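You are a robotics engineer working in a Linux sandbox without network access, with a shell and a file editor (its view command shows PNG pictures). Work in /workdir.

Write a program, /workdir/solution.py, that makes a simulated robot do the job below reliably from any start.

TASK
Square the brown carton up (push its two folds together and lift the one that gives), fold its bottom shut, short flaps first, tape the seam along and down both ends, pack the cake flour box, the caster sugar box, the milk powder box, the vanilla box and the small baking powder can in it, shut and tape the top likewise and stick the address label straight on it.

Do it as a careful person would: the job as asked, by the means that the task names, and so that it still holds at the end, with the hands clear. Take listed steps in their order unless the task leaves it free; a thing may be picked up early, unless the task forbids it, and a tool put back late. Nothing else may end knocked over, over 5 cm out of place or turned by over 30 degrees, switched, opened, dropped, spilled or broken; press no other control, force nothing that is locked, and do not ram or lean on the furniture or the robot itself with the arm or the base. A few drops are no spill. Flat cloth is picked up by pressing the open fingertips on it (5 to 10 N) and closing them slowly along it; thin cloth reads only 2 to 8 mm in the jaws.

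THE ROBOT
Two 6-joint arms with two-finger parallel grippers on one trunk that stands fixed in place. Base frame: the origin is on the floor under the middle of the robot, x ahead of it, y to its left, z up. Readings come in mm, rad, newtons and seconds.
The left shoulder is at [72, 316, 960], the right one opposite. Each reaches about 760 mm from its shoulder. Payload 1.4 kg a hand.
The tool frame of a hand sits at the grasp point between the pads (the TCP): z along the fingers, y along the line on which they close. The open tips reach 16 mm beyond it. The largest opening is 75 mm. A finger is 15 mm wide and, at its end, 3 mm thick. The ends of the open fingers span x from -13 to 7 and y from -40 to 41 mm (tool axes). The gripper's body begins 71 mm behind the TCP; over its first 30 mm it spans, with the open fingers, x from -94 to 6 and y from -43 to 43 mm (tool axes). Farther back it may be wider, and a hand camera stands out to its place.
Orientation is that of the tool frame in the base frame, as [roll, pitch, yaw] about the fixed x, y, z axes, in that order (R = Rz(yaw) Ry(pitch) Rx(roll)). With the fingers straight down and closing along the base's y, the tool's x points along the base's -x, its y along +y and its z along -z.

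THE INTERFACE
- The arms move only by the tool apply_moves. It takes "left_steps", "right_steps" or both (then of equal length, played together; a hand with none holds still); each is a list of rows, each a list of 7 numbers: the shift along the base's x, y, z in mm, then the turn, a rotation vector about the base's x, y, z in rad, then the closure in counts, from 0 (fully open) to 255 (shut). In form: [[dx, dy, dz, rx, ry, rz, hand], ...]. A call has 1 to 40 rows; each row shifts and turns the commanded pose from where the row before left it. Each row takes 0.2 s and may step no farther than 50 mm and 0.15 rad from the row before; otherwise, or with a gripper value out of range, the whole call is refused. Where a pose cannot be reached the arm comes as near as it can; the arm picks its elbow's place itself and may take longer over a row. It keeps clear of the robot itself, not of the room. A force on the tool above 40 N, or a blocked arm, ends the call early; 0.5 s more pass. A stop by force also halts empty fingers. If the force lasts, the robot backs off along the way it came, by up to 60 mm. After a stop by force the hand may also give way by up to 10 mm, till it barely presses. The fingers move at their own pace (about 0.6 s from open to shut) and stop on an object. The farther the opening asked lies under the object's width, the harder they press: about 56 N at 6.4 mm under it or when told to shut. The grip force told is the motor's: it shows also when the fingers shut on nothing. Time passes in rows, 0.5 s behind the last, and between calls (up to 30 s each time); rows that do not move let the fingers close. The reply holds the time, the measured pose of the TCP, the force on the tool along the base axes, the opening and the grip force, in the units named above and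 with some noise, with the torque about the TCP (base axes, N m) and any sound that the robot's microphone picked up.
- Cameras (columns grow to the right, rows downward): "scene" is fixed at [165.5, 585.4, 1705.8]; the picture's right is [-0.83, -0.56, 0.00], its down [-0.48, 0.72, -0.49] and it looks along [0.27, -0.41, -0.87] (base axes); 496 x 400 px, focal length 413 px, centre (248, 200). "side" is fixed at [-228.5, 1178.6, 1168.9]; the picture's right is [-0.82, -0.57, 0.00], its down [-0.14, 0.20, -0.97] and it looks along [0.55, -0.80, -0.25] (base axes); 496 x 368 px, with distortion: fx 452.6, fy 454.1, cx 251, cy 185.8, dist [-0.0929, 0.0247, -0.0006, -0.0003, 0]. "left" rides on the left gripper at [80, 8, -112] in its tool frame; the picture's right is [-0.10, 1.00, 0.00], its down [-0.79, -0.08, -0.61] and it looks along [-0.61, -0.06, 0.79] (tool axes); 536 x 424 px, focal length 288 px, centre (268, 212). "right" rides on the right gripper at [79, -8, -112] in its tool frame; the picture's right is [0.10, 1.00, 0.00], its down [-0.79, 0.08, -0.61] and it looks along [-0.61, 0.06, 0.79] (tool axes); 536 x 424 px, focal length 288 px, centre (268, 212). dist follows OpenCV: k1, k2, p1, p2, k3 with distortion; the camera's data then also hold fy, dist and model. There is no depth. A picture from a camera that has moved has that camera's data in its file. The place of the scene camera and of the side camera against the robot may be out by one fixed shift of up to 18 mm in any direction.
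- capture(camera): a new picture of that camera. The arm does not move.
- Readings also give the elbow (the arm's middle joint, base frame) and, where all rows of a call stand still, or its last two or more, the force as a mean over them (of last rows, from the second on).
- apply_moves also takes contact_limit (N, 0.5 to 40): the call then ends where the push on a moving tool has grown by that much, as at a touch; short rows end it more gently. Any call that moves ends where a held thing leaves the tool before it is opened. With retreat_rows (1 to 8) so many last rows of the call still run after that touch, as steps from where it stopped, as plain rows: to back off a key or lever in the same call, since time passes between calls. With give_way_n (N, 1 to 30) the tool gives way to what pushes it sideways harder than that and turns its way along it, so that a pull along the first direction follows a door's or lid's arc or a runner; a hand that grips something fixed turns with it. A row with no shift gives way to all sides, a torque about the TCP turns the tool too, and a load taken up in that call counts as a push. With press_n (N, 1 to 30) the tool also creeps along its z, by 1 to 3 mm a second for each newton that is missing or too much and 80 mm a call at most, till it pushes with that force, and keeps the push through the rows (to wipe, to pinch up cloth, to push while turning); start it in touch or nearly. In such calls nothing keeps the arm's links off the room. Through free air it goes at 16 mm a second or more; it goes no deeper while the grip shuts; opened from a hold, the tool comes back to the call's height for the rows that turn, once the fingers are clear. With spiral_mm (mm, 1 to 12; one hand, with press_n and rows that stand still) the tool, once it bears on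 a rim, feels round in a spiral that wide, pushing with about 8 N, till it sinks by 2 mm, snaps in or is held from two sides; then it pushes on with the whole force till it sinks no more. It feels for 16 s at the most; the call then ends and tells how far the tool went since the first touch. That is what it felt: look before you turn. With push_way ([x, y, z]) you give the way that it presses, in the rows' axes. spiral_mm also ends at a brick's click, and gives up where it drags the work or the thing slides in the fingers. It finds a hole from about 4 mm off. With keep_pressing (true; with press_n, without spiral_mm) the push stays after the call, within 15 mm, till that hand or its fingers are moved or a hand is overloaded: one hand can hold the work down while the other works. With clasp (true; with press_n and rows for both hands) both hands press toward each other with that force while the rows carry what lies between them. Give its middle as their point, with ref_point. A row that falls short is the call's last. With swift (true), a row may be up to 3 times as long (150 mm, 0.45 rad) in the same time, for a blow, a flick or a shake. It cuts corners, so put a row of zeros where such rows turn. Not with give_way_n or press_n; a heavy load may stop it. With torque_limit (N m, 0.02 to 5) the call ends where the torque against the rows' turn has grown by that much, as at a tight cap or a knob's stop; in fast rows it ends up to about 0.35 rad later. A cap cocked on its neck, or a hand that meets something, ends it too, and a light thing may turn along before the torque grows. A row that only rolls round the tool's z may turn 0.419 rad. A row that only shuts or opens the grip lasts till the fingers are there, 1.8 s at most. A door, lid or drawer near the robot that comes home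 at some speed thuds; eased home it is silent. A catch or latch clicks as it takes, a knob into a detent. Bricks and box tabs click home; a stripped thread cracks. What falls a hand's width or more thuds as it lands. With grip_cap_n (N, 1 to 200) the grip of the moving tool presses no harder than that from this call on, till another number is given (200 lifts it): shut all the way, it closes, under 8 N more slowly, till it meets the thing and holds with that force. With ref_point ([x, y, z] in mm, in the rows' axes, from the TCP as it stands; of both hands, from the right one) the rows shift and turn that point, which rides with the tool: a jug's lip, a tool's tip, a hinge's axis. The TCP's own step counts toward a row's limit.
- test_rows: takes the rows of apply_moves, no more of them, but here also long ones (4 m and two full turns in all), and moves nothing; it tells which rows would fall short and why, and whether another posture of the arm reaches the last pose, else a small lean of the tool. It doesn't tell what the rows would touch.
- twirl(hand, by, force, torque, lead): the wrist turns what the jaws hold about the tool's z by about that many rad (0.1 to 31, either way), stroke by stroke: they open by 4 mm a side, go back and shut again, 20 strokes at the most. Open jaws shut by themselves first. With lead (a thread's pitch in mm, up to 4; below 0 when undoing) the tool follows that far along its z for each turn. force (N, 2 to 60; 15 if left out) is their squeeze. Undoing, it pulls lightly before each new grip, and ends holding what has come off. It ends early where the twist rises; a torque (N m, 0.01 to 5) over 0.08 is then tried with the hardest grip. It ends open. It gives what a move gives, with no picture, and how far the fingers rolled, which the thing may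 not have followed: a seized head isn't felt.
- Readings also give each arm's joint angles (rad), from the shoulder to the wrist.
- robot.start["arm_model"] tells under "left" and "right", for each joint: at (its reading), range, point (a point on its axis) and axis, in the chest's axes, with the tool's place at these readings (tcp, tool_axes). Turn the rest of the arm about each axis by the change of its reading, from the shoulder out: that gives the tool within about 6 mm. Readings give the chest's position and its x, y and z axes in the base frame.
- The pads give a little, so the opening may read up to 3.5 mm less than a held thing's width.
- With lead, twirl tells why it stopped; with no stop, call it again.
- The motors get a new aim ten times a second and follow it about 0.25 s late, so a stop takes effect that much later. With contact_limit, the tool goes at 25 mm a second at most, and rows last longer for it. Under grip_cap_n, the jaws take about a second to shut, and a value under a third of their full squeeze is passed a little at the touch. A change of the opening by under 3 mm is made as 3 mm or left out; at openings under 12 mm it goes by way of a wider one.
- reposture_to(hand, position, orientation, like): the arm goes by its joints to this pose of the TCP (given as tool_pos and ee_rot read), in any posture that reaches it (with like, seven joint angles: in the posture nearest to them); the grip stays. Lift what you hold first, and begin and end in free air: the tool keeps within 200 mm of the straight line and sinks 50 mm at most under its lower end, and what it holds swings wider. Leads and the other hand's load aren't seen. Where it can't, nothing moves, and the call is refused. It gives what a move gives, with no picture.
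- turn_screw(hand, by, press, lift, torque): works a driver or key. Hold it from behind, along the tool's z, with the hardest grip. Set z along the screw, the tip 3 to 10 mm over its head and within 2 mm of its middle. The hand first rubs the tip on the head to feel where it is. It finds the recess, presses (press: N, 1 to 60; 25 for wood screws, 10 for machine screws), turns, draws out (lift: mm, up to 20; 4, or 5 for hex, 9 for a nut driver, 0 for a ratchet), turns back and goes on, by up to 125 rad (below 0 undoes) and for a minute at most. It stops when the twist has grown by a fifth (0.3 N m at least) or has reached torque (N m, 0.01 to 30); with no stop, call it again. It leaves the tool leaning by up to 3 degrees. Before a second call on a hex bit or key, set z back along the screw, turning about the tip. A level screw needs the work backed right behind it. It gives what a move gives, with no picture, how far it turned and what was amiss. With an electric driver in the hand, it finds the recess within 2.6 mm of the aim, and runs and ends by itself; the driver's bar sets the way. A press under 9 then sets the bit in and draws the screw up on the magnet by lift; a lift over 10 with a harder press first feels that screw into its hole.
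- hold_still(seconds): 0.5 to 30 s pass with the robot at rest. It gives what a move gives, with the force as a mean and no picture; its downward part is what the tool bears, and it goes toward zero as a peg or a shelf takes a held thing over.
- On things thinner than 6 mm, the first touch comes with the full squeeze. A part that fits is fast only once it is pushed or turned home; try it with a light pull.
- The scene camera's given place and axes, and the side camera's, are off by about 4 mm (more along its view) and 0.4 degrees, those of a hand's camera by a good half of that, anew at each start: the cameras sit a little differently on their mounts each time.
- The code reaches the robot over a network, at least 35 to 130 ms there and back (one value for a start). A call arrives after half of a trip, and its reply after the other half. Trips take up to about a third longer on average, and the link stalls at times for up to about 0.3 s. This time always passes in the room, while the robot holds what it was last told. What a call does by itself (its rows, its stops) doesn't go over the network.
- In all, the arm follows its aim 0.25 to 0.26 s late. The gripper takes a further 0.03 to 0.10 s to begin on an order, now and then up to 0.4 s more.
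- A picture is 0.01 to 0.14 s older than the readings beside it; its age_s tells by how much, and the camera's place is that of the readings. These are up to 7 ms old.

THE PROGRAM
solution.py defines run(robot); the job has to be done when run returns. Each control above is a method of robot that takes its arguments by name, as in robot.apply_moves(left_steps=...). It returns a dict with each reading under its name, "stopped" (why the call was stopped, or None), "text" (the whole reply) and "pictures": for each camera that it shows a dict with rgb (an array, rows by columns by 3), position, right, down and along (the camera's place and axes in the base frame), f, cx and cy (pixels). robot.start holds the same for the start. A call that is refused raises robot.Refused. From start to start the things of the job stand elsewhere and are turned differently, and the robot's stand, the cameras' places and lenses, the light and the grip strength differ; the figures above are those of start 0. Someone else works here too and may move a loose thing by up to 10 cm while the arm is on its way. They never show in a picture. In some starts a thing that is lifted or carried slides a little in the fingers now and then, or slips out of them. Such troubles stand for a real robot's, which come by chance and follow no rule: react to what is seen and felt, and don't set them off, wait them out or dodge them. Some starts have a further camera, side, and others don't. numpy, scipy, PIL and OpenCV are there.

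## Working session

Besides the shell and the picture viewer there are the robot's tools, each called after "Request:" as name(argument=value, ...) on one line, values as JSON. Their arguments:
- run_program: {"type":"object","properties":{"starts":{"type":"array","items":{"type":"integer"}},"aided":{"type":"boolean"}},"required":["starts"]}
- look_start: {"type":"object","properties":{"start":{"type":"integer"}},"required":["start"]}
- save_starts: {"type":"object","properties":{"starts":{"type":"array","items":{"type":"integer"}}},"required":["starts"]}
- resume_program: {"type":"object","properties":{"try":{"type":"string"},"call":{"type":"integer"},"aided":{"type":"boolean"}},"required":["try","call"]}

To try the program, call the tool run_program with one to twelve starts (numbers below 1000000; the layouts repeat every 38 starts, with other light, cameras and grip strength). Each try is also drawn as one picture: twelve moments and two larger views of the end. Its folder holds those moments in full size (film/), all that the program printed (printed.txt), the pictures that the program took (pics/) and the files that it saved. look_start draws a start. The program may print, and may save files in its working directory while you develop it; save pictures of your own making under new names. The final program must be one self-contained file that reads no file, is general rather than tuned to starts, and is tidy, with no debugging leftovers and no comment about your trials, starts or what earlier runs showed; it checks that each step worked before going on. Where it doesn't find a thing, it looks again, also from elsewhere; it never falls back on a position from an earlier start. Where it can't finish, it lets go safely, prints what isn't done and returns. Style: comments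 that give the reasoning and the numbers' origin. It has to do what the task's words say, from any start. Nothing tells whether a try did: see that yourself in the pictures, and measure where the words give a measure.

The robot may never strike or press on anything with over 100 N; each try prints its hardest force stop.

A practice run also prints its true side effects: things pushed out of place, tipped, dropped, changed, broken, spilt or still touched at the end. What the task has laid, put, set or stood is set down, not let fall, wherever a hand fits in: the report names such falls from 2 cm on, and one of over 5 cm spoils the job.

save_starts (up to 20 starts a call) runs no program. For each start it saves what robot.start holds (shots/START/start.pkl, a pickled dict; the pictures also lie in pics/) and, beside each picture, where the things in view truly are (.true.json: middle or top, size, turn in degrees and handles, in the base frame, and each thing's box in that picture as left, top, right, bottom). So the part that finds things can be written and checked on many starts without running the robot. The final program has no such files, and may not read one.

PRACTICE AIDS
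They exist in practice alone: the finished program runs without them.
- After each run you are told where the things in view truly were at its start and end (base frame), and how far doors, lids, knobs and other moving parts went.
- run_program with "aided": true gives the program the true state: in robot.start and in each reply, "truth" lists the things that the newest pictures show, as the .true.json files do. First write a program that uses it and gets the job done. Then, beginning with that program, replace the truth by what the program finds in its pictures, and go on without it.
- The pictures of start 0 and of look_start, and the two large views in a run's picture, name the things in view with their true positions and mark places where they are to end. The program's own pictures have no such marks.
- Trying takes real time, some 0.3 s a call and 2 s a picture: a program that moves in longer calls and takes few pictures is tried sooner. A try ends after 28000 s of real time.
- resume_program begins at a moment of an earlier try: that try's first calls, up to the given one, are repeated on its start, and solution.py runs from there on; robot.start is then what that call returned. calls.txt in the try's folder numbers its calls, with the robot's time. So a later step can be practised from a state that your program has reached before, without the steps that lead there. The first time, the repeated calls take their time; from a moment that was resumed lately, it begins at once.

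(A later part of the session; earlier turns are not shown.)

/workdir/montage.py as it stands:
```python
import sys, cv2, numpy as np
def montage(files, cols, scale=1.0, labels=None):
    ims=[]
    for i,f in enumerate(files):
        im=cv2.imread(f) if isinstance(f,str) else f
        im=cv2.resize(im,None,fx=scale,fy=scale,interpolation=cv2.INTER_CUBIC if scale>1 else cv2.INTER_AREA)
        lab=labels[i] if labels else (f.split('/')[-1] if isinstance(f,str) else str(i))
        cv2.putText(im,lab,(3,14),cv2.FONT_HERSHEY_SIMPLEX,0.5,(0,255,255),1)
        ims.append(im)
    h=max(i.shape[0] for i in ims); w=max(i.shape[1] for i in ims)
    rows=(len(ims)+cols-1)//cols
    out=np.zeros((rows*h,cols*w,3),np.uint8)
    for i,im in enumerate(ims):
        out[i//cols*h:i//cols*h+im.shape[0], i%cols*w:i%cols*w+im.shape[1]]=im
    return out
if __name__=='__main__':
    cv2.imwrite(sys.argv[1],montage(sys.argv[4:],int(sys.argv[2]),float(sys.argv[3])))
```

Request:
run_program(starts=[288,289,290,291,292,293,294,295,296,297])

```text
start 288: the program ran to its end; ended at 1692 s after 807 calls; force stops 0; side effects: none; picture: runs/105_start288/film.png
truly, at the start (base frame, mm): brown carton middle [365.0, 70.0, 742.0], turned -82.0 degrees; cake flour box middle [328.0, 282.0, 764.0], turned -177.0 degrees; brown carton inside top [321.0, 64.0, 818.0], turned -82.0 degrees; caster sugar box middle [324.0, 367.0, 761.0], turned -177.0 degrees; milk powder box middle [366.0, 446.0, 759.0], turned -177.0 degrees; vanilla box middle [357.0, 514.0, 758.0], turned -177.0 degrees; small baking powder can middle [261.0, 474.0, 764.0], turned -177.0 degrees; address label middle [290.0, -458.0, 823.0], turned -89.0 degrees; label feeder middle [316.0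, -457.0, 785.0], turned -89.0 degrees; red tape gun middle [376.0, -309.0, 777.0], turned 1.0 degrees; tape board middle [374.0, -384.0, 744.0], turned -89.0 degrees; brown carton right bottom flap middle [307.0, -125.0, 744.0], turned to -0.0 degrees (shut 90.0, open 0.0); brown carton right wall middle [391.0, -113.0, 744.0], turned to 2.0 degrees (shut 90.0, open 0.0); brown carton back bottom flap middle [299.0, -90.0, 751.0], turned to 0.0 degrees (shut 90.0, open 0.0); white goods tray middle [323.0, 392.0, 746.0], turned -177.0 degrees; brown carton back wall middle [386.0, -78.0, 751.0], turned to 178.0 degrees (shut 90.0, open 0.0)
truly, at the end (base frame, mm): brown carton middle [448.0, 34.0, 792.0], turned -92.0 degrees; cake flour box middle [337.0, -4.0, 767.0], turned -93.0 degrees; brown carton inside top [371.0, 36.0, 748.0], turned -92.0 degrees; caster sugar box middle [404.0, -13.0, 765.0], turned -94.0 degrees; milk powder box middle [408.0, 79.0, 762.0], turned -94.0 degrees; vanilla box middle [336.0, 96.0, 761.0], turned -96.0 degrees; small baking powder can middle [341.0, 23.0, 806.0], turned -33.0 degrees; address label middle [406.0, 35.0, 845.0], turned -1.0 degrees; label feeder middle [316.0, -457.0, 785.0], turned -89.0 degrees; white goods tray middle [323.0, 392.0, 746.0], turned -177.0 degrees; tape board middle [374.0, -385.0, 744.0], turned -89.0 degrees; red tape gun middle [379.0, -307.0, 777.0], turned 1.0 degrees; checked tea towel middle [607.0, 574.0, 762.0], its own corners [[524.0, 646.0, 745.0], [524.0, 513.0, 745.0], [680.0, 506.0, 780.0], [650.0, 646.0, 746.0]], 21% lying open; brown carton left wall middle [374.0, 148.0, 792.0], turned to 89.6 degrees (shut 90.0, open 0.0); small blue tray middle [605.0, 575.0, 760.0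], turned -90.0 degrees; brown carton left top flap middle [373.0, 110.0, 839.0], turned to 90.0 degrees (shut 90.0, open 0.0)
truly, parts that move: brown carton right bottom flap turns from 90 (shut) to 0 (open) degrees: -0 at the start, -0 to 144.9 on the way, 89.7 at the end; brown carton right wall turns from 90 (shut) to 0 (open) degrees: 2 at the start, 2 to 135 on the way, 89.6 at the end; brown carton back bottom flap turns from 90 (shut) to 0 (open) degrees: 0 at the start, -10.7 to 90.3 on the way, 90 at the end; brown carton back wall turns from 90 (shut) to 0 (open) degrees: 178 at the start, 45 to 178 on the way, 90.4 at the end; brown carton left wall turns from 90 (shut) to 0 (open) degrees: 2 at the start, 2 to 135 on the way, 89.6 at the end; brown carton left top flap turns from 90 (shut) to 0 (open) degrees: 0 at the start, -58.8 to 127.3 on the way, 90 at the end; brown carton left bottom flap turns from 90 (shut) to 0 (open) degrees: 0 at the start, 0 to 144 on the way, 89.7 at the end; brown carton front bottom flap turns from 90 (shut) to 0 (open) degrees: 0 at the start, -0.5 to 90.3 on the way, 90 at the end

start 289: the program ran to its end; ended at 424 s after 165 calls; force stops 0; side effects: none; picture: runs/105_start289/film.png
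truly, at the start (base frame, mm): brown carton middle [450.0, 188.0, 742.0], turned -90.0 degrees; cake flour box middle [605.0, 475.0, 764.0], turned -90.0 degrees; brown carton inside top [406.0, 188.0, 818.0], turned -90.0 degrees; caster sugar box middle [520.0, 475.0, 761.0], turned -90.0 degrees; milk powder box middle [443.0, 520.0, 759.0], turned -90.0 degrees; vanilla box middle [375.0, 515.0, 758.0], turned -90.0 degrees; small baking powder can middle [410.0, 417.0, 764.0], turned -90.0 degrees; address label middle [437.0, -339.0, 823.0], turned -87.0 degrees; brown carton back bottom flap middle [362.0, 38.0, 751.0], turned to 0.0 degrees (shut 90.0, open 0.0); brown carton back wall middle [451.0, 38.0, 751.0], turned to 178.0 degrees (shut 90.0, open 0.0); brown carton front bottom flap middle [361.0, 187.0, 742.0], turned to 0.0 degrees (shut 90.0, open 0.0); brown carton left bottom flap middle [365.0, 223.0, 748.0], turned to 0.0 degrees (shut 90.0, open 0.0); brown carton back top flap middle [540.0, 38.0, 751.0], turned to 0.0 degrees (shut 90.0, open 0.0); brown carton left wall middle [450.0, 223.0, 748.0], turned to 2.0 degrees (shut 90.0, open 0.0); red tape gun middle [519.0, -188.0, 777.0], turned 3.0 degrees; brown carton front top flap middle [539.0, 188.0, 742.0], turned to 0.0 degrees (shut 90.0, open 0.0)
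truly, at the end (base frame, mm): brown carton middle [307.0, 92.0, 742.0], turned -86.0 degrees; cake flour box middle [605.0, 475.0, 764.0], turned -90.0 degrees; caster sugar box middle [520.0, 475.0, 761.0], turned -90.0 degrees; milk powder box middle [443.0, 520.0, 759.0], turned -90.0 degrees; vanilla box middle [375.0, 515.0, 758.0], turned -90.0 degrees; small baking powder can middle [410.0, 417.0, 764.0], turned -90.0 degrees; address label middle [437.0, -339.0, 823.0], turned -87.0 degrees; label feeder middle [463.0, -338.0, 785.0], turned -87.0 degrees; white goods tray middle [495.0, 475.0, 746.0], turned -90.0 degrees; brown carton left top flap middle [386.0, 180.0, 814.0], turned to -1.2 degrees (shut 90.0, open 0.0); brown carton left wall middle [301.0, 173.0, 813.0], turned to 66.4 degrees (shut 90.0, open 0.0); tape board middle [519.0, -263.0, 744.0], turned -87.0 degrees; brown carton left bottom flap middle [217.0, 166.0, 813.0], turned to 1.2 degrees (shut 90.0, open 0.0); red tape gun middle [592.0, -228.0, 777.0], turned -61.0 degrees
truly, parts that move: brown carton back bottom flap turns from 90 (shut) to 0 (open) degrees: 0 at the start, -17 to 0.3 on the way, -6.8 at the end; brown carton back wall turns from 90 (shut) to 0 (open) degrees: 178 at the start, 45 to 178 on the way, 113.6 at the end; brown carton front bottom flap turns from 90 (shut) to 0 (open) degrees: 0 at the start, 0 to 0.4 on the way, 0.4 at the end; brown carton left bottom flap turns from 90 (shut) to 0 (open) degrees: 0 at the start, 0 to 9.4 on the way, 1.2 at the end; brown carton back top flap turns from 90 (shut) to 0 (open) degrees: 0 at the start, 0 to 0.2 on the way, 0.2 at the end; brown carton left wall turns from 90 (shut) to 0 (open) degrees: 2 at the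 start, 2 to 135 on the way, 66.4 at the end; brown carton front top flap turns from 90 (shut) to 0 (open) degrees: 0 at the start, 0 to 1 on the way, 1 at the end; brown carton left top flap turns from 90 (shut) to 0 (open) degrees: 0 at the start, -1.2 to 0 on the way, -1.2 at the end
While trying to stand the carton up: the carton is not to be seen.
While trying to stand the carton up: the fingers cannot get at a long flap.
While trying to stand the carton up: the fingers cannot get at a long flap.
While trying to stand the carton up: the fingers cannot get at a long flap.
While trying to stand the carton up: the fingers cannot get at a long flap.
While trying to stand the carton up: the fingers cannot get at a long flap.
Stopped: could not stand the carton up. Not done: standing it up, folding the bottom shut, taping the bottom, turning the carton over, packing, folding the top shut, taping the top, sticking the label on, putting the tape gun back.

start 290: the program ran to its end; ended at 1727 s after 823 calls; force stops 0; side effects: none; picture: runs/105_start290/film.png
truly, at the start (base frame, mm): brown carton middle [422.0, 74.0, 742.0], turned -102.0 degrees; cake flour box middle [555.0, 325.0, 764.0], turned -90.0 degrees; brown carton inside top [378.0, 83.0, 818.0], turned -102.0 degrees; caster sugar box middle [470.0, 325.0, 761.0], turned -90.0 degrees; milk powder box middle [393.0, 370.0, 759.0], turned -90.0 degrees; vanilla box middle [325.0, 365.0, 758.0], turned -90.0 degrees; small baking powder can middle [360.0, 267.0, 764.0], turned -90.0 degrees; address label middle [373.0, -492.0, 823.0], turned -97.0 degrees; brown carton back bottom flap middle [304.0, -55.0, 751.0], turned to 0.0 degrees (shut 90.0, open 0.0); brown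 carton back wall middle [391.0, -73.0, 751.0], turned to 178.0 degrees (shut 90.0, open 0.0); brown carton front bottom flap middle [335.0, 92.0, 742.0], turned to 0.0 degrees (shut 90.0, open 0.0); brown carton left bottom flap middle [346.0, 125.0, 748.0], turned to 0.0 degrees (shut 90.0, open 0.0); brown carton left wall middle [429.0, 108.0, 748.0], turned to 2.0 degrees (shut 90.0, open 0.0); brown carton back top flap middle [478.0, -91.0, 751.0], turned to 0.0 degrees (shut 90.0, open 0.0); brown carton front top flap middle [509.0, 56.0, 742.0], turned to 0.0 degrees (shut 90.0, open 0.0); brown carton left top flap middle [512.0, 91.0, 748.0], turned to 0.0 degrees (shut 90.0, open 0.0)
truly, at the end (base frame, mm): brown carton middle [518.0, -25.0, 792.0], turned -102.0 degrees; cake flour box middle [398.0, -43.0, 767.0], turned 77.0 degrees; brown carton inside top [443.0, -8.0, 748.0], turned -102.0 degrees; caster sugar box middle [463.0, -62.0, 765.0], turned 75.0 degrees; milk powder box middle [485.0, 26.0, 762.0], turned 76.0 degrees; vanilla box middle [417.0, 57.0, 761.0], turned -104.0 degrees; small baking powder can middle [406.0, -14.0, 805.0], turned 111.0 degrees; address label middle [476.0, -20.0, 845.0], turned -13.0 degrees; label feeder middle [399.0, -495.0, 785.0], turned -97.0 degrees; tape board middle [466.0, -430.0, 744.0], turned -97.0 degrees; white goods tray middle [445.0, 325.0, 746.0], turned -90.0 degrees; red tape gun middle [476.0, -359.0, 777.0], turned -7.0 degrees; checked tea towel middle [657.0, 525.0, 762.0], its own corners [[574.0, 596.0, 745.0], [574.0, 464.0, 745.0], [729.0, 456.0, 780.0], [699.0, 596.0, 746.0]], 21% lying open; small blue tray middle [655.0, 525.0, 760.0], turned -90.0 degrees; brown carton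 right wall middle [418.0, -118.0, 792.0], turned to 89.1 degrees (shut 90.0, open 0.0); brown carton left wall middle [466.0, 100.0, 792.0], turned to 89.1 degrees (shut 90.0, open 0.0)
truly, parts that move: brown carton back bottom flap turns from 90 (shut) to 0 (open) degrees: 0 at the start, -16.5 to 90.3 on the way, 90 at the end; brown carton back wall turns from 90 (shut) to 0 (open) degrees: 178 at the start, 45 to 178 on the way, 90.9 at the end; brown carton front bottom flap turns from 90 (shut) to 0 (open) degrees: 0 at the start, -0.8 to 90.3 on the way, 90 at the end; brown carton left bottom flap turns from 90 (shut) to 0 (open) degrees: 0 at the start, 0 to 145 on the way, 89.7 at the end; brown carton left wall turns from 90 (shut) to 0 (open) degrees: 2 at the start, 2 to 135 on the way, 89.1 at the end; brown carton back top flap turns from 90 (shut) to 0 (open) degrees: 0 at the start, -17.5 to 90.3 on the way, 90.3 at the end; brown carton front top flap turns from 90 (shut) to 0 (open) degrees: 0 at the start, -22.7 to 90.3 on the way, 90.3 at the end; brown carton left top flap turns from 90 (shut) to 0 (open) degrees: 0 at the start, -58.8 to 130 on the way, 90 at the end
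While trying to lay the label on: the carton is not where it was.

start 291: the program ran to its end; ended at 1733 s after 836 calls; force stops 0; side effects: none; picture: runs/105_start291/film.png
truly, at the start (base frame, mm): brown carton middle [463.0, 92.0, 742.0], turned -115.0 degrees; cake flour box middle [529.0, 359.0, 764.0], turned -92.0 degrees; brown carton inside top [422.0, 111.0, 818.0], turned -115.0 degrees; caster sugar box middle [444.0, 362.0, 761.0], turned -92.0 degrees; milk powder box middle [369.0, 409.0, 759.0], turned -92.0 degrees; vanilla box middle [301.0, 407.0, 758.0], turned -92.0 degrees; small baking powder can middle [333.0, 308.0, 764.0], turned -92.0 degrees; address label middle [416.0, -470.0, 823.0], turned -79.0 degrees; label feeder middle [442.0, -465.0, 785.0], turned -79.0 degrees; red tape gun middle [476.0, -309.0, 777.0], turned 11.0 degrees; tape board middle [486.0, -383.0, 744.0], turned -79.0 degrees; white goods tray middle [419.0, 363.0, 746.0], turned -92.0 degrees; brown carton right top flap middle [461.0, -111.0, 744.0], turned to -0.0 degrees (shut 90.0, open 0.0); brown carton right wall middle [384.0, -75.0, 744.0], turned to 2.0 degrees (shut 90.0, open 0.0); brown carton right bottom flap middle [308.0, -39.0, 744.0], turned to -0.0 degrees (shut 90.0, open 0.0); brown carton back top flap middle [480.0, -81.0, 751.0], turned to 0.0 degrees (shut 90.0, open 0.0)
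truly, at the end (base frame, mm): brown carton middle [518.0, 45.0, 792.0], turned -95.0 degrees; cake flour box middle [399.0, 5.0, 767.0], turned 84.0 degrees; brown carton inside top [442.0, 52.0, 748.0], turned -95.0 degrees; caster sugar box middle [470.0, -4.0, 765.0], turned 85.0 degrees; milk powder box middle [481.0, 89.0, 762.0], turned -94.0 degrees; vanilla box middle [410.0, 109.0, 761.0], turned -95.0 degrees; small baking powder can middle [409.0, 26.0, 807.0], turned 95.0 degrees; address label middle [480.0, 47.0, 845.0], turned -4.0 degrees; label feeder middle [442.0, -465.0, 785.0], turned -79.0 degrees; white goods tray middle [419.0, 363.0, 746.0], turned -92.0 degrees; tape board middle [486.0, -383.0, 744.0], turned -79.0 degrees; red tape gun middle [472.0, -305.0, 777.0], turned 11.0 degrees; brown carton left wall middle [451.0, 162.0, 792.0], turned to 89.4 degrees (shut 90.0, open 0.0); brown carton left top flap middle [448.0, 124.0, 839.0], turned to 90.0 degrees (shut 90.0, open 0.0); checked tea towel middle [657.0, 574.0, 762.0], its own corners [[574.0, 646.0, 745.0], [574.0, 513.0, 745.0], [730.0, 506.0, 780.0], [700.0, 646.0, 746.0]], 21% lying open; small blue tray middle [655.0, 575.0, 760.0], turned -90.0 degrees
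truly, parts that move: brown carton right top flap turns from 90 (shut) to 0 (open) degrees: -0 at the start, -64.9 to 98.7 on the way, 89.9 at the end; brown carton right wall turns from 90 (shut) to 0 (open) degrees: 2 at the start, 2 to 135 on the way, 89.4 at the end; brown carton right bottom flap turns from 90 (shut) to 0 (open) degrees: -0 at the start, -0 to 142.6 on the way, 89.7 at the end; brown carton back top flap turns from 90 (shut) to 0 (open) degrees: 0 at the start, -17.8 to 90.3 on the way, 90.2 at the end; brown carton left bottom flap turns from 90 (shut) to 0 (open) degrees: 0 at the start, 0 to 146 on the way, 89.7 at the end; brown carton front bottom flap turns from 90 (shut) to 0 (open) degrees: 0 at the start, -3 to 90.3 on the way, 90 at the end; brown carton left wall turns from 90 (shut) to 0 (open) degrees: 2 at the start, 2 to 135 on the way, 89.4 at the end; brown carton back wall turns from 90 (shut) to 0 (open) degrees: 178 at the start, 45 to 178 on the way, 90.6 at the end
While trying to turn the carton round: the carton is not where it was.

start 292: the program ran to its end; ended at 1732 s after 852 calls; force stops 0; side effects: none; picture: runs/105_start292/film.png
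truly, at the start (base frame, mm): brown carton middle [503.0, 91.0, 742.0], turned -108.0 degrees; cake flour box middle [480.0, 303.0, 764.0], turned 174.0 degrees; brown carton inside top [461.0, 104.0, 818.0], turned -108.0 degrees; caster sugar box middle [488.0, 387.0, 761.0], turned 174.0 degrees; milk powder box middle [540.0, 459.0, 759.0], turned 174.0 degrees; vanilla box middle [542.0, 528.0, 758.0], turned 174.0 degrees; small baking powder can middle [441.0, 502.0, 764.0], turned 174.0 degrees; address label middle [453.0, -433.0, 823.0], turned -98.0 degrees; label feeder middle [479.0, -437.0, 785.0], turned -98.0 degrees; tape board middle [547.0, -373.0, 744.0], turned -98.0 degrees; red tape gun middle [561.0, -299.0, 777.0], turned -8.0 degrees; brown carton right wall middle [447.0, -86.0, 744.0], turned to 2.0 degrees (shut 90.0, open 0.0); brown carton right bottom flap middle [366.0, -60.0, 744.0], turned to -0.0 degrees (shut 90.0, open 0.0); white goods tray middle [490.0, 412.0, 746.0], turned 174.0 degrees; brown carton right top flap middle [528.0, -112.0, 744.0], turned to -0.0 degrees (shut 90.0, open 0.0); brown carton back wall middle [458.0, -52.0, 751.0], turned to 178.0 degrees (shut 90.0, open 0.0)
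truly, at the end (base frame, mm): brown carton middle [542.0, 0.0, 792.0], turned -99.0 degrees; cake flour box middle [422.0, -18.0, 767.0], turned -105.0 degrees; brown carton inside top [466.0, 12.0, 748.0], turned -99.0 degrees; caster sugar box middle [494.0, -42.0, 765.0], turned -101.0 degrees; milk powder box middle [506.0, 49.0, 762.0], turned -101.0 degrees; vanilla box middle [439.0, 75.0, 761.0], turned -101.0 degrees; small baking powder can middle [437.0, -1.0, 806.0], turned -25.0 degrees; address label middle [505.0, 4.0, 845.0], turned -9.0 degrees; label feeder middle [479.0, -437.0, 785.0], turned -98.0 degrees; white goods tray middle [490.0, 412.0, 746.0], turned 174.0 degrees; tape board middle [547.0, -374.0, 744.0], turned -98.0 degrees; red tape gun middle [562.0, -297.0, 777.0], turned -8.0 degrees; brown carton left wall middle [483.0, 122.0, 792.0], turned to 89.5 degrees (shut 90.0, open 0.0); brown carton left top flap middle [478.0, 84.0, 839.0], turned to 89.9 degrees (shut 90.0, open 0.0); brown carton right wall middle [448.0, -99.0, 792.0], turned to 89.5 degrees (shut 90.0, open 0.0)
truly, parts that move: brown carton right wall turns from 90 (shut) to 0 (open) degrees: 2 at the start, 2 to 135 on the way, 89.5 at the end; brown carton right bottom flap turns from 90 (shut) to 0 (open) degrees: -0 at the start, -0 to 147.1 on the way, 89.9 at the end; brown carton right top flap turns from 90 (shut) to 0 (open) degrees: -0 at the start, -62.1 to 98.5 on the way, 89.9 at the end; brown carton back wall turns from 90 (shut) to 0 (open) degrees: 178 at the start, 45 to 178 on the way, 90.5 at the end; brown carton left bottom flap turns from 90 (shut) to 0 (open) degrees: 0 at the start, 0 to 142.8 on the way, 89.7 at the end; brown carton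 front bottom flap turns from 90 (shut) to 0 (open) degrees: 0 at the start, -2 to 90.3 on the way, 90 at the end; brown carton left wall turns from 90 (shut) to 0 (open) degrees: 2 at the start, 2 to 135 on the way, 89.5 at the end; brown carton back bottom flap turns from 90 (shut) to 0 (open) degrees: 0 at the start, -2.7 to 90.3 on the way, 90 at the end
While trying to fold a long flap: the carton is not where it was.
While trying to press the label down: the carton is not where it was.

start 293: the program ran to its end; ended at 1913 s after 921 calls; force stops 0; side effects: none; picture: runs/105_start293/film.png
truly, at the start (base frame, mm): brown carton middle [462.0, 208.0, 742.0], turned -117.0 degrees; cake flour box middle [555.0, 475.0, 764.0], turned -90.0 degrees; brown carton inside top [422.0, 229.0, 818.0], turned -117.0 degrees; caster sugar box middle [470.0, 475.0, 761.0], turned -90.0 degrees; milk powder box middle [393.0, 520.0, 759.0], turned -90.0 degrees; vanilla box middle [325.0, 515.0, 758.0], turned -90.0 degrees; small baking powder can middle [360.0, 417.0, 764.0], turned -90.0 degrees; address label middle [361.0, -337.0, 823.0], turned -95.0 degrees; brown carton back bottom flap middle [314.0, 115.0, 751.0], turned to 0.0 degrees (shut 90.0, open 0.0); brown carton back wall middle [393.0, 75.0, 751.0], turned to 178.0 degrees (shut 90.0, open 0.0); brown carton left bottom flap middle [402.0, 278.0, 748.0], turned to 0.0 degrees (shut 90.0, open 0.0); white goods tray middle [445.0, 475.0, 746.0], turned -90.0 degrees; brown carton front bottom flap middle [382.0, 249.0, 742.0], turned to 0.0 degrees (shut 90.0, open 0.0); brown carton back top flap middle [472.0, 35.0, 751.0], turned to 0.0 degrees (shut 90.0, open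 0.0); brown carton left wall middle [478.0, 240.0, 748.0], turned to 2.0 degrees (shut 90.0, open 0.0); red tape gun middle [462.0, -198.0, 777.0], turned -5.0 degrees
truly, at the end (base frame, mm): brown carton middle [517.0, 38.0, 792.0], turned -94.0 degrees; cake flour box middle [399.0, -1.0, 767.0], turned 84.0 degrees; brown carton inside top [441.0, 44.0, 748.0], turned -94.0 degrees; caster sugar box middle [469.0, -2.0, 765.0], turned 83.0 degrees; milk powder box middle [475.0, 78.0, 762.0], turned -97.0 degrees; vanilla box middle [401.0, 102.0, 761.0], turned -97.0 degrees; small baking powder can middle [407.0, 25.0, 807.0], turned 71.0 degrees; address label middle [478.0, 41.0, 845.0], turned -3.0 degrees; label feeder middle [387.0, -340.0, 785.0], turned -95.0 degrees; white goods tray middle [445.0, 475.0, 746.0], turned -90.0 degrees; tape board middle [452.0, -273.0, 744.0], turned -95.0 degrees; red tape gun middle [464.0, -203.0, 777.0], turned -5.0 degrees; brown carton left wall middle [449.0, 155.0, 792.0], turned to 89.5 degrees (shut 90.0, open 0.0); brown carton left top flap middle [446.0, 117.0, 839.0], turned to 89.9 degrees (shut 90.0, open 0.0)
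truly, parts that move: brown carton back bottom flap turns from 90 (shut) to 0 (open) degrees: 0 at the start, -17.2 to 90.4 on the way, 90 at the end; brown carton back wall turns from 90 (shut) to 0 (open) degrees: 178 at the start, 45 to 178 on the way, 90.5 at the end; brown carton left bottom flap turns from 90 (shut) to 0 (open) degrees: 0 at the start, 0 to 144.8 on the way, 89.7 at the end; brown carton front bottom flap turns from 90 (shut) to 0 (open) degrees: 0 at the start, -0.2 to 90.3 on the way, 90 at the end; brown carton back top flap turns from 90 (shut) to 0 (open) degrees: 0 at the start, -17.8 to 90.3 on the way, 90.2 at the end; brown carton left wall turns from 90 (shut) to 0 (open) degrees: 2 at the start, 2 to 135 on the way, 89.5 at the end; brown carton right bottom flap turns from 90 (shut) to 0 (open) degrees: -0 at the start, -0 to 149.2 on the way, 89.7 at the end; brown carton right wall turns from 90 (shut) to 0 (open) degrees: 2 at the start, 2 to 135 on the way, 89.5 at the end
While trying to square the carton up: the fingers are not on the folds.
While trying to pack the milk powder box: the milk powder box is not where it was.
While trying to fold a long flap: the carton is not where it was.
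While trying to fold a long flap: the carton is not where it was.

start 294: the program ran to its end; ended at 1630 s after 816 calls; force stops 0; side effects: none; picture: runs/105_start294/film.png
truly, at the start (base frame, mm): brown carton middle [425.0, 97.0, 742.0], turned -90.0 degrees; cake flour box middle [376.0, 352.0, 764.0], turned 165.0 degrees; brown carton inside top [380.0, 97.0, 818.0], turned -90.0 degrees; caster sugar box middle [398.0, 434.0, 761.0], turned 165.0 degrees; milk powder box middle [461.0, 497.0, 759.0], turned 165.0 degrees; vanilla box middle [474.0, 564.0, 758.0], turned 165.0 degrees; small baking powder can middle [370.0, 555.0, 764.0], turned 165.0 degrees; address label middle [370.0, -409.0, 823.0], turned -90.0 degrees; label feeder middle [396.0, -409.0, 785.0], turned -90.0 degrees; tape board middle [455.0, -337.0, 744.0], turned -90.0 degrees; red tape gun middle [459.0, -262.0, 777.0], turned 0.0 degrees; brown carton right bottom flap middle [340.0, -88.0, 744.0], turned to -0.0 degrees (shut 90.0, open 0.0); white goods tray middle [404.0, 458.0, 746.0], turned 165.0 degrees; brown carton right wall middle [425.0, -88.0, 744.0], turned to 2.0 degrees (shut 90.0, open 0.0); brown carton back bottom flap middle [336.0, -53.0, 751.0], turned to 0.0 degrees (shut 90.0, open 0.0); brown carton back wall middle [425.0, -53.0, 751.0], turned to 178.0 degrees (shut 90.0, open 0.0)
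truly, at the end (base frame, mm): brown carton middle [538.0, 28.0, 792.0], turned -98.0 degrees; cake flour box middle [421.0, -7.0, 767.0], turned -99.0 degrees; brown carton inside top [462.0, 38.0, 748.0], turned -98.0 degrees; caster sugar box middle [490.0, -16.0, 765.0], turned -100.0 degrees; milk powder box middle [501.0, 74.0, 762.0], turned -99.0 degrees; vanilla box middle [430.0, 103.0, 761.0], turned -98.0 degrees; small baking powder can middle [428.0, 21.0, 807.0], turned -53.0 degrees; address label middle [500.0, 33.0, 845.0], turned -8.0 degrees; label feeder middle [396.0, -409.0, 785.0], turned -90.0 degrees; white goods tray middle [404.0, 458.0, 746.0], turned 165.0 degrees; tape board middle [455.0, -337.0, 744.0], turned -90.0 degrees; red tape gun middle [462.0, -256.0, 777.0], turned 0.0 degrees; brown carton left wall middle [476.0, 148.0, 792.0], turned to 89.5 degrees (shut 90.0, open 0.0); checked tea towel middle [657.0, 574.0, 762.0], its own corners [[574.0, 646.0, 745.0], [574.0, 513.0, 745.0], [730.0, 506.0, 780.0], [700.0, 646.0, 746.0]], 21% lying open; brown carton left top flap middle [472.0, 111.0, 839.0], turned to 90.0 degrees (shut 90.0, open 0.0); small blue tray middle [655.0, 575.0, 760.0], turned -90.0 degrees
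truly, parts that move: brown carton right bottom flap turns from 90 (shut) to 0 (open) degrees: -0 at the start, -0 to 148.2 on the way, 89.7 at the end; brown carton right wall turns from 90 (shut) to 0 (open) degrees: 2 at the start, 2 to 135 on the way, 89.5 at the end; brown carton back bottom flap turns from 90 (shut) to 0 (open) degrees: 0 at the start, -17.7 to 90.3 on the way, 90 at the end; brown carton back wall turns from 90 (shut) to 0 (open) degrees: 178 at the start, 45 to 178 on the way, 90.5 at the end; brown carton left bottom flap turns from 90 (shut) to 0 (open) degrees: 0 at the start, 0 to 141.4 on the way, 89.7 at the end; brown carton left wall turns from 90 (shut) to 0 (open) degrees: 2 at the start, 2 to 135 on the way, 89.5 at the end; brown carton front bottom flap turns from 90 (shut) to 0 (open) degrees: 0 at the start, -2 to 90.3 on the way, 90 at the end; brown carton left top flap turns from 90 (shut) to 0 (open) degrees: 0 at the start, -65 to 128.7 on the way, 90 at the end
While trying to fold a long flap: the carton is not where it was.

start 295: the program ran to its end; ended at 1894 s after 907 calls; force stops 0; side effects: none; picture: runs/105_start295/film.png
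truly, at the start (base frame, mm): brown carton middle [398.0, 133.0, 742.0], turned -93.0 degrees; cake flour box middle [532.0, 420.0, 764.0], turned -80.0 degrees; brown carton inside top [353.0, 136.0, 818.0], turned -93.0 degrees; caster sugar box middle [449.0, 404.0, 761.0], turned -80.0 degrees; milk powder box middle [365.0, 435.0, 759.0], turned -80.0 degrees; vanilla box middle [299.0, 418.0, 758.0], turned -80.0 degrees; small baking powder can middle [351.0, 328.0, 764.0], turned -80.0 degrees; address label middle [345.0, -355.0, 823.0], turned -97.0 degrees; label feeder middle [371.0, -358.0, 785.0], turned -97.0 degrees; tape board middle [439.0, -295.0, 744.0], turned -97.0 degrees; red tape gun middle [452.0, -220.0, 777.0], turned -7.0 degrees; brown carton right bottom flap middle [302.0, -46.0, 744.0], turned to -0.0 degrees (shut 90.0, open 0.0); brown carton right wall middle [387.0, -52.0, 744.0], turned to 2.0 degrees (shut 90.0, open 0.0); white goods tray middle [424.0, 400.0, 746.0], turned -80.0 degrees; brown carton right top flap middle [472.0, -56.0, 744.0], turned to -0.0 degrees (shut 90.0, open 0.0); brown carton back bottom flap middle [300.0, -11.0, 751.0], turned to 0.0 degrees (shut 90.0, open 0.0)
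truly, at the end (base frame, mm): brown carton middle [532.0, 15.0, 792.0], turned -101.0 degrees; cake flour box middle [409.0, -4.0, 767.0], turned 80.0 degrees; brown carton inside top [456.0, 30.0, 748.0], turned -101.0 degrees; caster sugar box middle [476.0, -27.0, 765.0], turned 79.0 degrees; milk powder box middle [494.0, 65.0, 762.0], turned 78.0 degrees; vanilla box middle [425.0, 95.0, 761.0], turned -101.0 degrees; small baking powder can middle [417.0, 29.0, 805.0], turned 101.0 degrees; address label middle [500.0, 18.0, 845.0], turned -11.0 degrees; label feeder middle [371.0, -358.0, 785.0], turned -98.0 degrees; white goods tray middle [424.0, 400.0, 746.0], turned -80.0 degrees; tape board middle [439.0, -294.0, 744.0], turned -97.0 degrees; red tape gun middle [453.0, -223.0, 777.0], turned -8.0 degrees; brown carton left wall middle [477.0, 139.0, 792.0], turned to 89.3 degrees (shut 90.0, open 0.0); brown carton left top flap middle [470.0, 101.0, 839.0], turned to 90.0 degrees (shut 90.0, open 0.0); checked tea towel middle [657.0, 624.0, 762.0], its own corners [[574.0, 696.0, 745.0], [574.0, 563.0, 745.0], [730.0, 556.0, 780.0], [700.0, 696.0, 746.0]], 21% lying open; small blue tray middle [655.0, 625.0, 760.0], turned -90.0 degrees
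truly, parts that move: brown carton right bottom flap turns from 90 (shut) to 0 (open) degrees: -0 at the start, -0 to 145.4 on the way, 89.7 at the end; brown carton right wall turns from 90 (shut) to 0 (open) degrees: 2 at the start, 2 to 135 on the way, 89.3 at the end; brown carton right top flap turns from 90 (shut) to 0 (open) degrees: -0 at the start, -68.5 to 125.8 on the way, 90 at the end; brown carton back bottom flap turns from 90 (shut) to 0 (open) degrees: 0 at the start, -16.4 to 90.3 on the way, 90 at the end; brown carton left bottom flap turns from 90 (shut) to 0 (open) degrees: 0 at the start, 0 to 143.6 on the way, 89.7 at the end; brown carton front bottom flap turns from 90 (shut) to 0 (open) degrees: 0 at the start, -2.1 to 90.3 on the way, 90 at the end; brown carton left wall turns from 90 (shut) to 0 (open) degrees: 2 at the start, 2 to 135 on the way, 89.3 at the end; brown carton left top flap turns from 90 (shut) to 0 (open) degrees: 0 at the start, -64.7 to 127 on the way, 90 at the end
While trying to pack the cake flour box: the cake flour box is not where it was.
While trying to pack the milk powder box: the milk powder box is not where it was.
While trying to pack the milk powder box: the milk powder box is not where it was.
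While trying to press the label down: the carton is not where it was.

start 296: the program ran to its end; ended at 1794 s after 863 calls; force stops 0; side effects: none; picture: runs/105_start296/film.png
truly, at the start (base frame, mm): brown carton middle [469.0, -35.0, 742.0], turned -110.0 degrees; cake flour box middle [426.0, 235.0, 764.0], turned 176.0 degrees; brown carton inside top [427.0, -20.0, 818.0], turned -110.0 degrees; caster sugar box middle [432.0, 320.0, 761.0], turned 176.0 degrees; milk powder box middle [483.0, 394.0, 759.0], turned 176.0 degrees; vanilla box middle [483.0, 462.0, 758.0], turned 176.0 degrees; small baking powder can middle [382.0, 434.0, 764.0], turned 176.0 degrees; address label middle [455.0, -553.0, 823.0], turned -85.0 degrees; white goods tray middle [434.0, 345.0, 746.0], turned 176.0 degrees; brown carton left bottom flap middle [401.0, 26.0, 748.0], turned to 0.0 degrees (shut 90.0, open 0.0); label feeder middle [481.0, -550.0, 785.0], turned -85.0 degrees; brown carton front bottom flap middle [385.0, -5.0, 742.0], turned to 0.0 degrees (shut 90.0, open 0.0); red tape gun middle [531.0, -398.0, 777.0], turned 5.0 degrees; brown carton right wall middle [407.0, -210.0, 744.0], turned to 2.0 degrees (shut 90.0, open 0.0); brown carton right bottom flap middle [327.0, -181.0, 744.0], turned to -0.0 degrees (shut 90.0, open 0.0); brown carton left wall middle [481.0, -2.0, 748.0], turned to 2.0 degrees (shut 90.0, open 0.0)
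truly, at the end (base frame, mm): brown carton middle [528.0, -32.0, 792.0], turned -103.0 degrees; cake flour box middle [406.0, -52.0, 768.0], turned -101.0 degrees; brown carton inside top [453.0, -14.0, 748.0], turned -103.0 degrees; caster sugar box middle [474.0, -66.0, 765.0], turned -104.0 degrees; milk powder box middle [495.0, 17.0, 762.0], turned -104.0 degrees; vanilla box middle [427.0, 49.0, 761.0], turned -104.0 degrees; small baking powder can middle [415.0, -17.0, 805.0], turned -20.0 degrees; address label middle [491.0, -28.0, 845.0], turned -13.0 degrees; white goods tray middle [434.0, 345.0, 746.0], turned 176.0 degrees; label feeder middle [481.0, -550.0, 785.0], turned -85.0 degrees; tape board middle [534.0, -474.0, 744.0], turned -85.0 degrees; red tape gun middle [528.0, -393.0, 777.0], turned 5.0 degrees; checked tea towel middle [707.0, 474.0, 762.0], its own corners [[624.0, 546.0, 745.0], [624.0, 413.0, 745.0], [780.0, 406.0, 780.0], [750.0, 546.0, 746.0]], 21% lying open; small blue tray middle [705.0, 475.0, 760.0], turned -90.0 degrees; brown carton right wall middle [427.0, -124.0, 792.0], turned to 89.1 degrees (shut 90.0, open 0.0); brown carton left wall middle [479.0, 93.0, 792.0], turned to 89.1 degrees (shut 90.0, open 0.0)
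truly, parts that move: brown carton left bottom flap turns from 90 (shut) to 0 (open) degrees: 0 at the start, 0 to 142.3 on the way, 89.7 at the end; brown carton front bottom flap turns from 90 (shut) to 0 (open) degrees: 0 at the start, -0.2 to 90.3 on the way, 90 at the end; brown carton right wall turns from 90 (shut) to 0 (open) degrees: 2 at the start, 2 to 135 on the way, 89.1 at the end; brown carton right bottom flap turns from 90 (shut) to 0 (open) degrees: -0 at the start, -0 to 149.1 on the way, 89.9 at the end; brown carton left wall turns from 90 (shut) to 0 (open) degrees: 2 at the start, 2 to 135 on the way, 89.1 at the end; brown carton back bottom flap turns from 90 (shut) to 0 (open) degrees: 0 at the start, -3.5 to 90.3 on the way, 90 at the end; brown carton back wall turns from 90 (shut) to 0 (open) degrees: 178 at the start, 45 to 178 on the way, 90.9 at the end; brown carton right top flap turns from 90 (shut) to 0 (open) degrees: -0 at the start, -68.1 to 124.7 on the way, 90 at the end
While trying to fold a long flap: the carton is not where it was.
While trying to fold a long flap: the carton is not where it was.
While trying to turn the carton round: the carton is not where it was.

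start 297: the program ran to its end; ended at 1672 s after 822 calls; force stops 0; side effects: none; picture: runs/105_start297/film.png
truly, at the start (base frame, mm): brown carton middle [379.0, 17.0, 742.0], turned -71.0 degrees; cake flour box middle [505.0, 325.0, 764.0], turned -90.0 degrees; brown carton inside top [336.0, 2.0, 818.0], turned -71.0 degrees; caster sugar box middle [420.0, 325.0, 761.0], turned -90.0 degrees; milk powder box middle [343.0, 370.0, 759.0], turned -90.0 degrees; vanilla box middle [275.0, 365.0, 758.0], turned -90.0 degrees; small baking powder can middle [310.0, 267.0, 764.0], turned -90.0 degrees; address label middle [358.0, -488.0, 823.0], turned -84.0 degrees; white goods tray middle [395.0, 325.0, 746.0], turned -90.0 degrees; brown carton front bottom flap middle [295.0, -12.0, 742.0], turned to 0.0 degrees (shut 90.0, open 0.0); brown carton left bottom flap middle [287.0, 22.0, 748.0], turned to 0.0 degrees (shut 90.0, open 0.0); brown carton back bottom flap middle [343.0, -154.0, 751.0], turned to 0.0 degrees (shut 90.0, open 0.0); brown carton left wall middle [367.0, 50.0, 748.0], turned to 2.0 degrees (shut 90.0, open 0.0); brown carton right bottom flap middle [358.0, -186.0, 744.0], turned to -0.0 degrees (shut 90.0, open 0.0); brown carton back wall middle [427.0, -125.0, 751.0], turned to 178.0 degrees (shut 90.0, open 0.0); brown carton left top flap middle [448.0, 77.0, 748.0], turned to 0.0 degrees (shut 90.0, open 0.0)
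truly, at the end (base frame, mm): brown carton middle [472.0, -55.0, 792.0], turned -94.0 degrees; cake flour box middle [360.0, -94.0, 768.0], turned 85.0 degrees; brown carton inside top [396.0, -50.0, 748.0], turned -94.0 degrees; caster sugar box middle [429.0, -102.0, 765.0], turned 84.0 degrees; milk powder box middle [432.0, -8.0, 762.0], turned 84.0 degrees; vanilla box middle [358.0, 12.0, 761.0], turned -96.0 degrees; small baking powder can middle [361.0, -60.0, 805.0], turned 112.0 degrees; address label middle [435.0, -58.0, 845.0], turned -4.0 degrees; label feeder middle [383.0, -486.0, 785.0], turned -84.0 degrees; tape board middle [435.0, -408.0, 744.0], turned -84.0 degrees; red tape gun middle [430.0, -332.0, 777.0], turned 6.0 degrees; white goods tray middle [395.0, 325.0, 746.0], turned -90.0 degrees; brown carton right wall middle [388.0, -162.0, 792.0], turned to 89.5 degrees (shut 90.0, open 0.0); brown carton right top flap middle [390.0, -124.0, 839.0], turned to 90.0 degrees (shut 90.0, open 0.0); checked tea towel middle [607.0, 525.0, 762.0], its own corners [[524.0, 596.0, 745.0], [524.0, 464.0, 745.0], [679.0, 456.0, 780.0], [649.0, 596.0, 746.0]], 21% lying open; small blue tray middle [605.0, 525.0, 760.0], turned -90.0 degrees
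truly, parts that move: brown carton front bottom flap turns from 90 (shut) to 0 (open) degrees: 0 at the start, -0.3 to 90.3 on the way, 90 at the end; brown carton left bottom flap turns from 90 (shut) to 0 (open) degrees: 0 at the start, 0 to 143.7 on the way, 89.7 at the end; brown carton back bottom flap turns from 90 (shut) to 0 (open) degrees: 0 at the start, -11.5 to 90.3 on the way, 90 at the end; brown carton left wall turns from 90 (shut) to 0 (open) degrees: 2 at the start, 2 to 135 on the way, 89.5 at the end; brown carton right bottom flap turns from 90 (shut) to 0 (open) degrees: -0 at the start, -0 to 146.4 on the way, 89.7 at the end; brown carton back wall turns from 90 (shut) to 0 (open) degrees: 178 at the start, 45 to 178 on the way, 90.5 at the end; brown carton left top flap turns from 90 (shut) to 0 (open) degrees: 0 at the start, -63 to 130.9 on the way, 90 at the end; brown carton right wall turns from 90 (shut) to 0 (open) degrees: 2 at the start, 2 to 135 on the way, 89.5 at the end
While trying to turn the carton round: the carton is not where it was.
```

```bash
cd /workdir; cmp solution.py old/solution_105.py && echo same; ls runs | tail -12; ls runs/105_start288/film runs/105_start289/film; ls runs/105_start289/pics/*.png | xargs -n1 basename | tr '\n' ' '; python3 -c "
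import cv2,numpy as np,glob
from montage import montage
ims=[]
for d in sorted(glob.glob('runs/105_*')):
    im=cv2.imread(sorted(glob.glob(d+'/film/*.png'))[-1])[20:340,72:440].copy(); cv2.putText(im,d[-3:],(5,22),0,0.8,(0,255,255),2); ims.append(im)
cv2.imwrite('v/a.png',montage(ims,4,1.2))
"
```

```text
same
105_start291
105_start292
105_start293
105_start294
105_start295
105_start296
105_start297
rep_start204
rep_start208
rep_start210
rep_start212
rep_start266
runs/105_start288/film:
00_0s.png
01_73s.png
02_127s.png
03_208s.png
04_300s.png
05_415s.png
06_529s.png
07_745s.png
08_1019s.png
09_1255s.png
10_1473s.png
11_1692s.png

runs/105_start289/film:
00_0s.png
01_21s.png
02_71s.png
03_84s.png
04_102s.png
05_122s.png
06_160s.png
07_207s.png
08_268s.png
09_302s.png
10_377s.png
11_424s.png
000_left.png 000_right.png 000_scene.png 000_side.png 002_left.png 003_right.png 006_left.png 007_right.png 009_left.png 010_right.png 013_left.png 014_right.png 016_left.png 017_right.png 020_left.png 021_right.png 024_left.png 025_right.png 027_left.png 028_right.png 031_left.png 032_right.png 036_left.png 040_right.png 045_right.png 059_right.png 064_left.png 065_right.png 097_left.png 098_right.png 103_left.png 116_left.png 117_right.png 121_left.png 122_right.png 126_left.png 127_right.png 132_left.png 133_right.png 137_left.png 138_right.png 142_left.png 143_right.png 148_left.png 149_right.png 152_left.png 153_right.png 158_left.png 159_right.png 162_left.png 163_right.png 167_left.png 168_right.png 172_left.png 173_right.png 177_left.png 178_right.png 181_left.png 182_right.png 187_left.png 188_right.png 191_left.png 192_right.png 
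```

View /workdir/runs/105_start289/film.png

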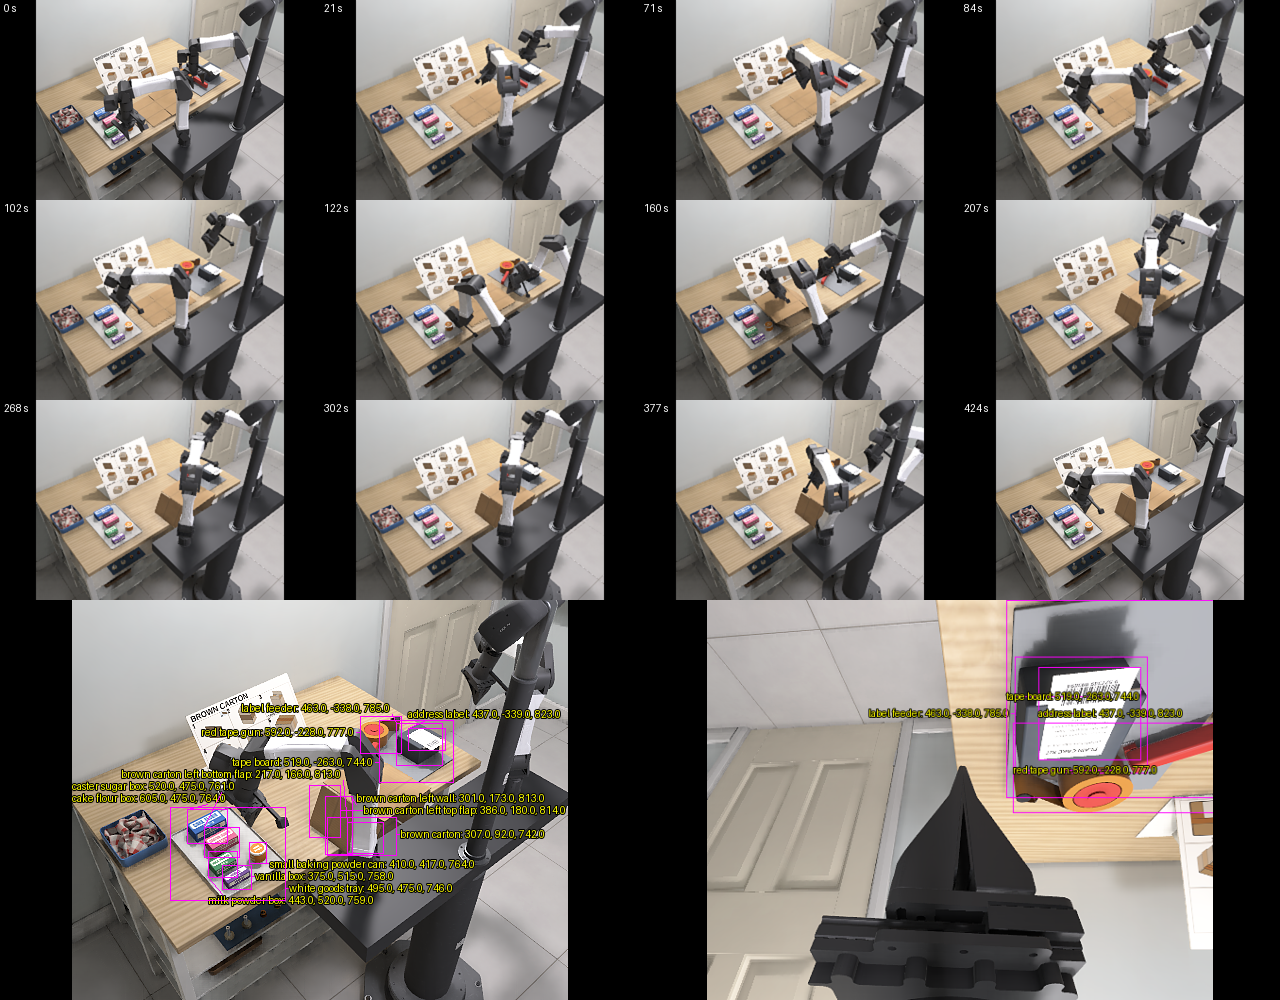

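```bash
cd /workdir && ls runs | tail -12 && ls runs/105_start288 runs/105_start288/film && cmp solution.py old/solution_105.py && echo same
```

```text
105_start291
105_start292
105_start293
105_start294
105_start295
105_start296
105_start297
rep_start204
rep_start208
rep_start210
rep_start212
rep_start266
runs/105_start288:
calls.txt
film
film.png
pics
printed.txt
solution.py

runs/105_start288/film:
00_0s.png
01_73s.png
02_127s.png
03_208s.png
04_300s.png
05_415s.png
06_529s.png
07_745s.png
08_1019s.png
09_1255s.png
10_1473s.png
11_1692s.png
same
```

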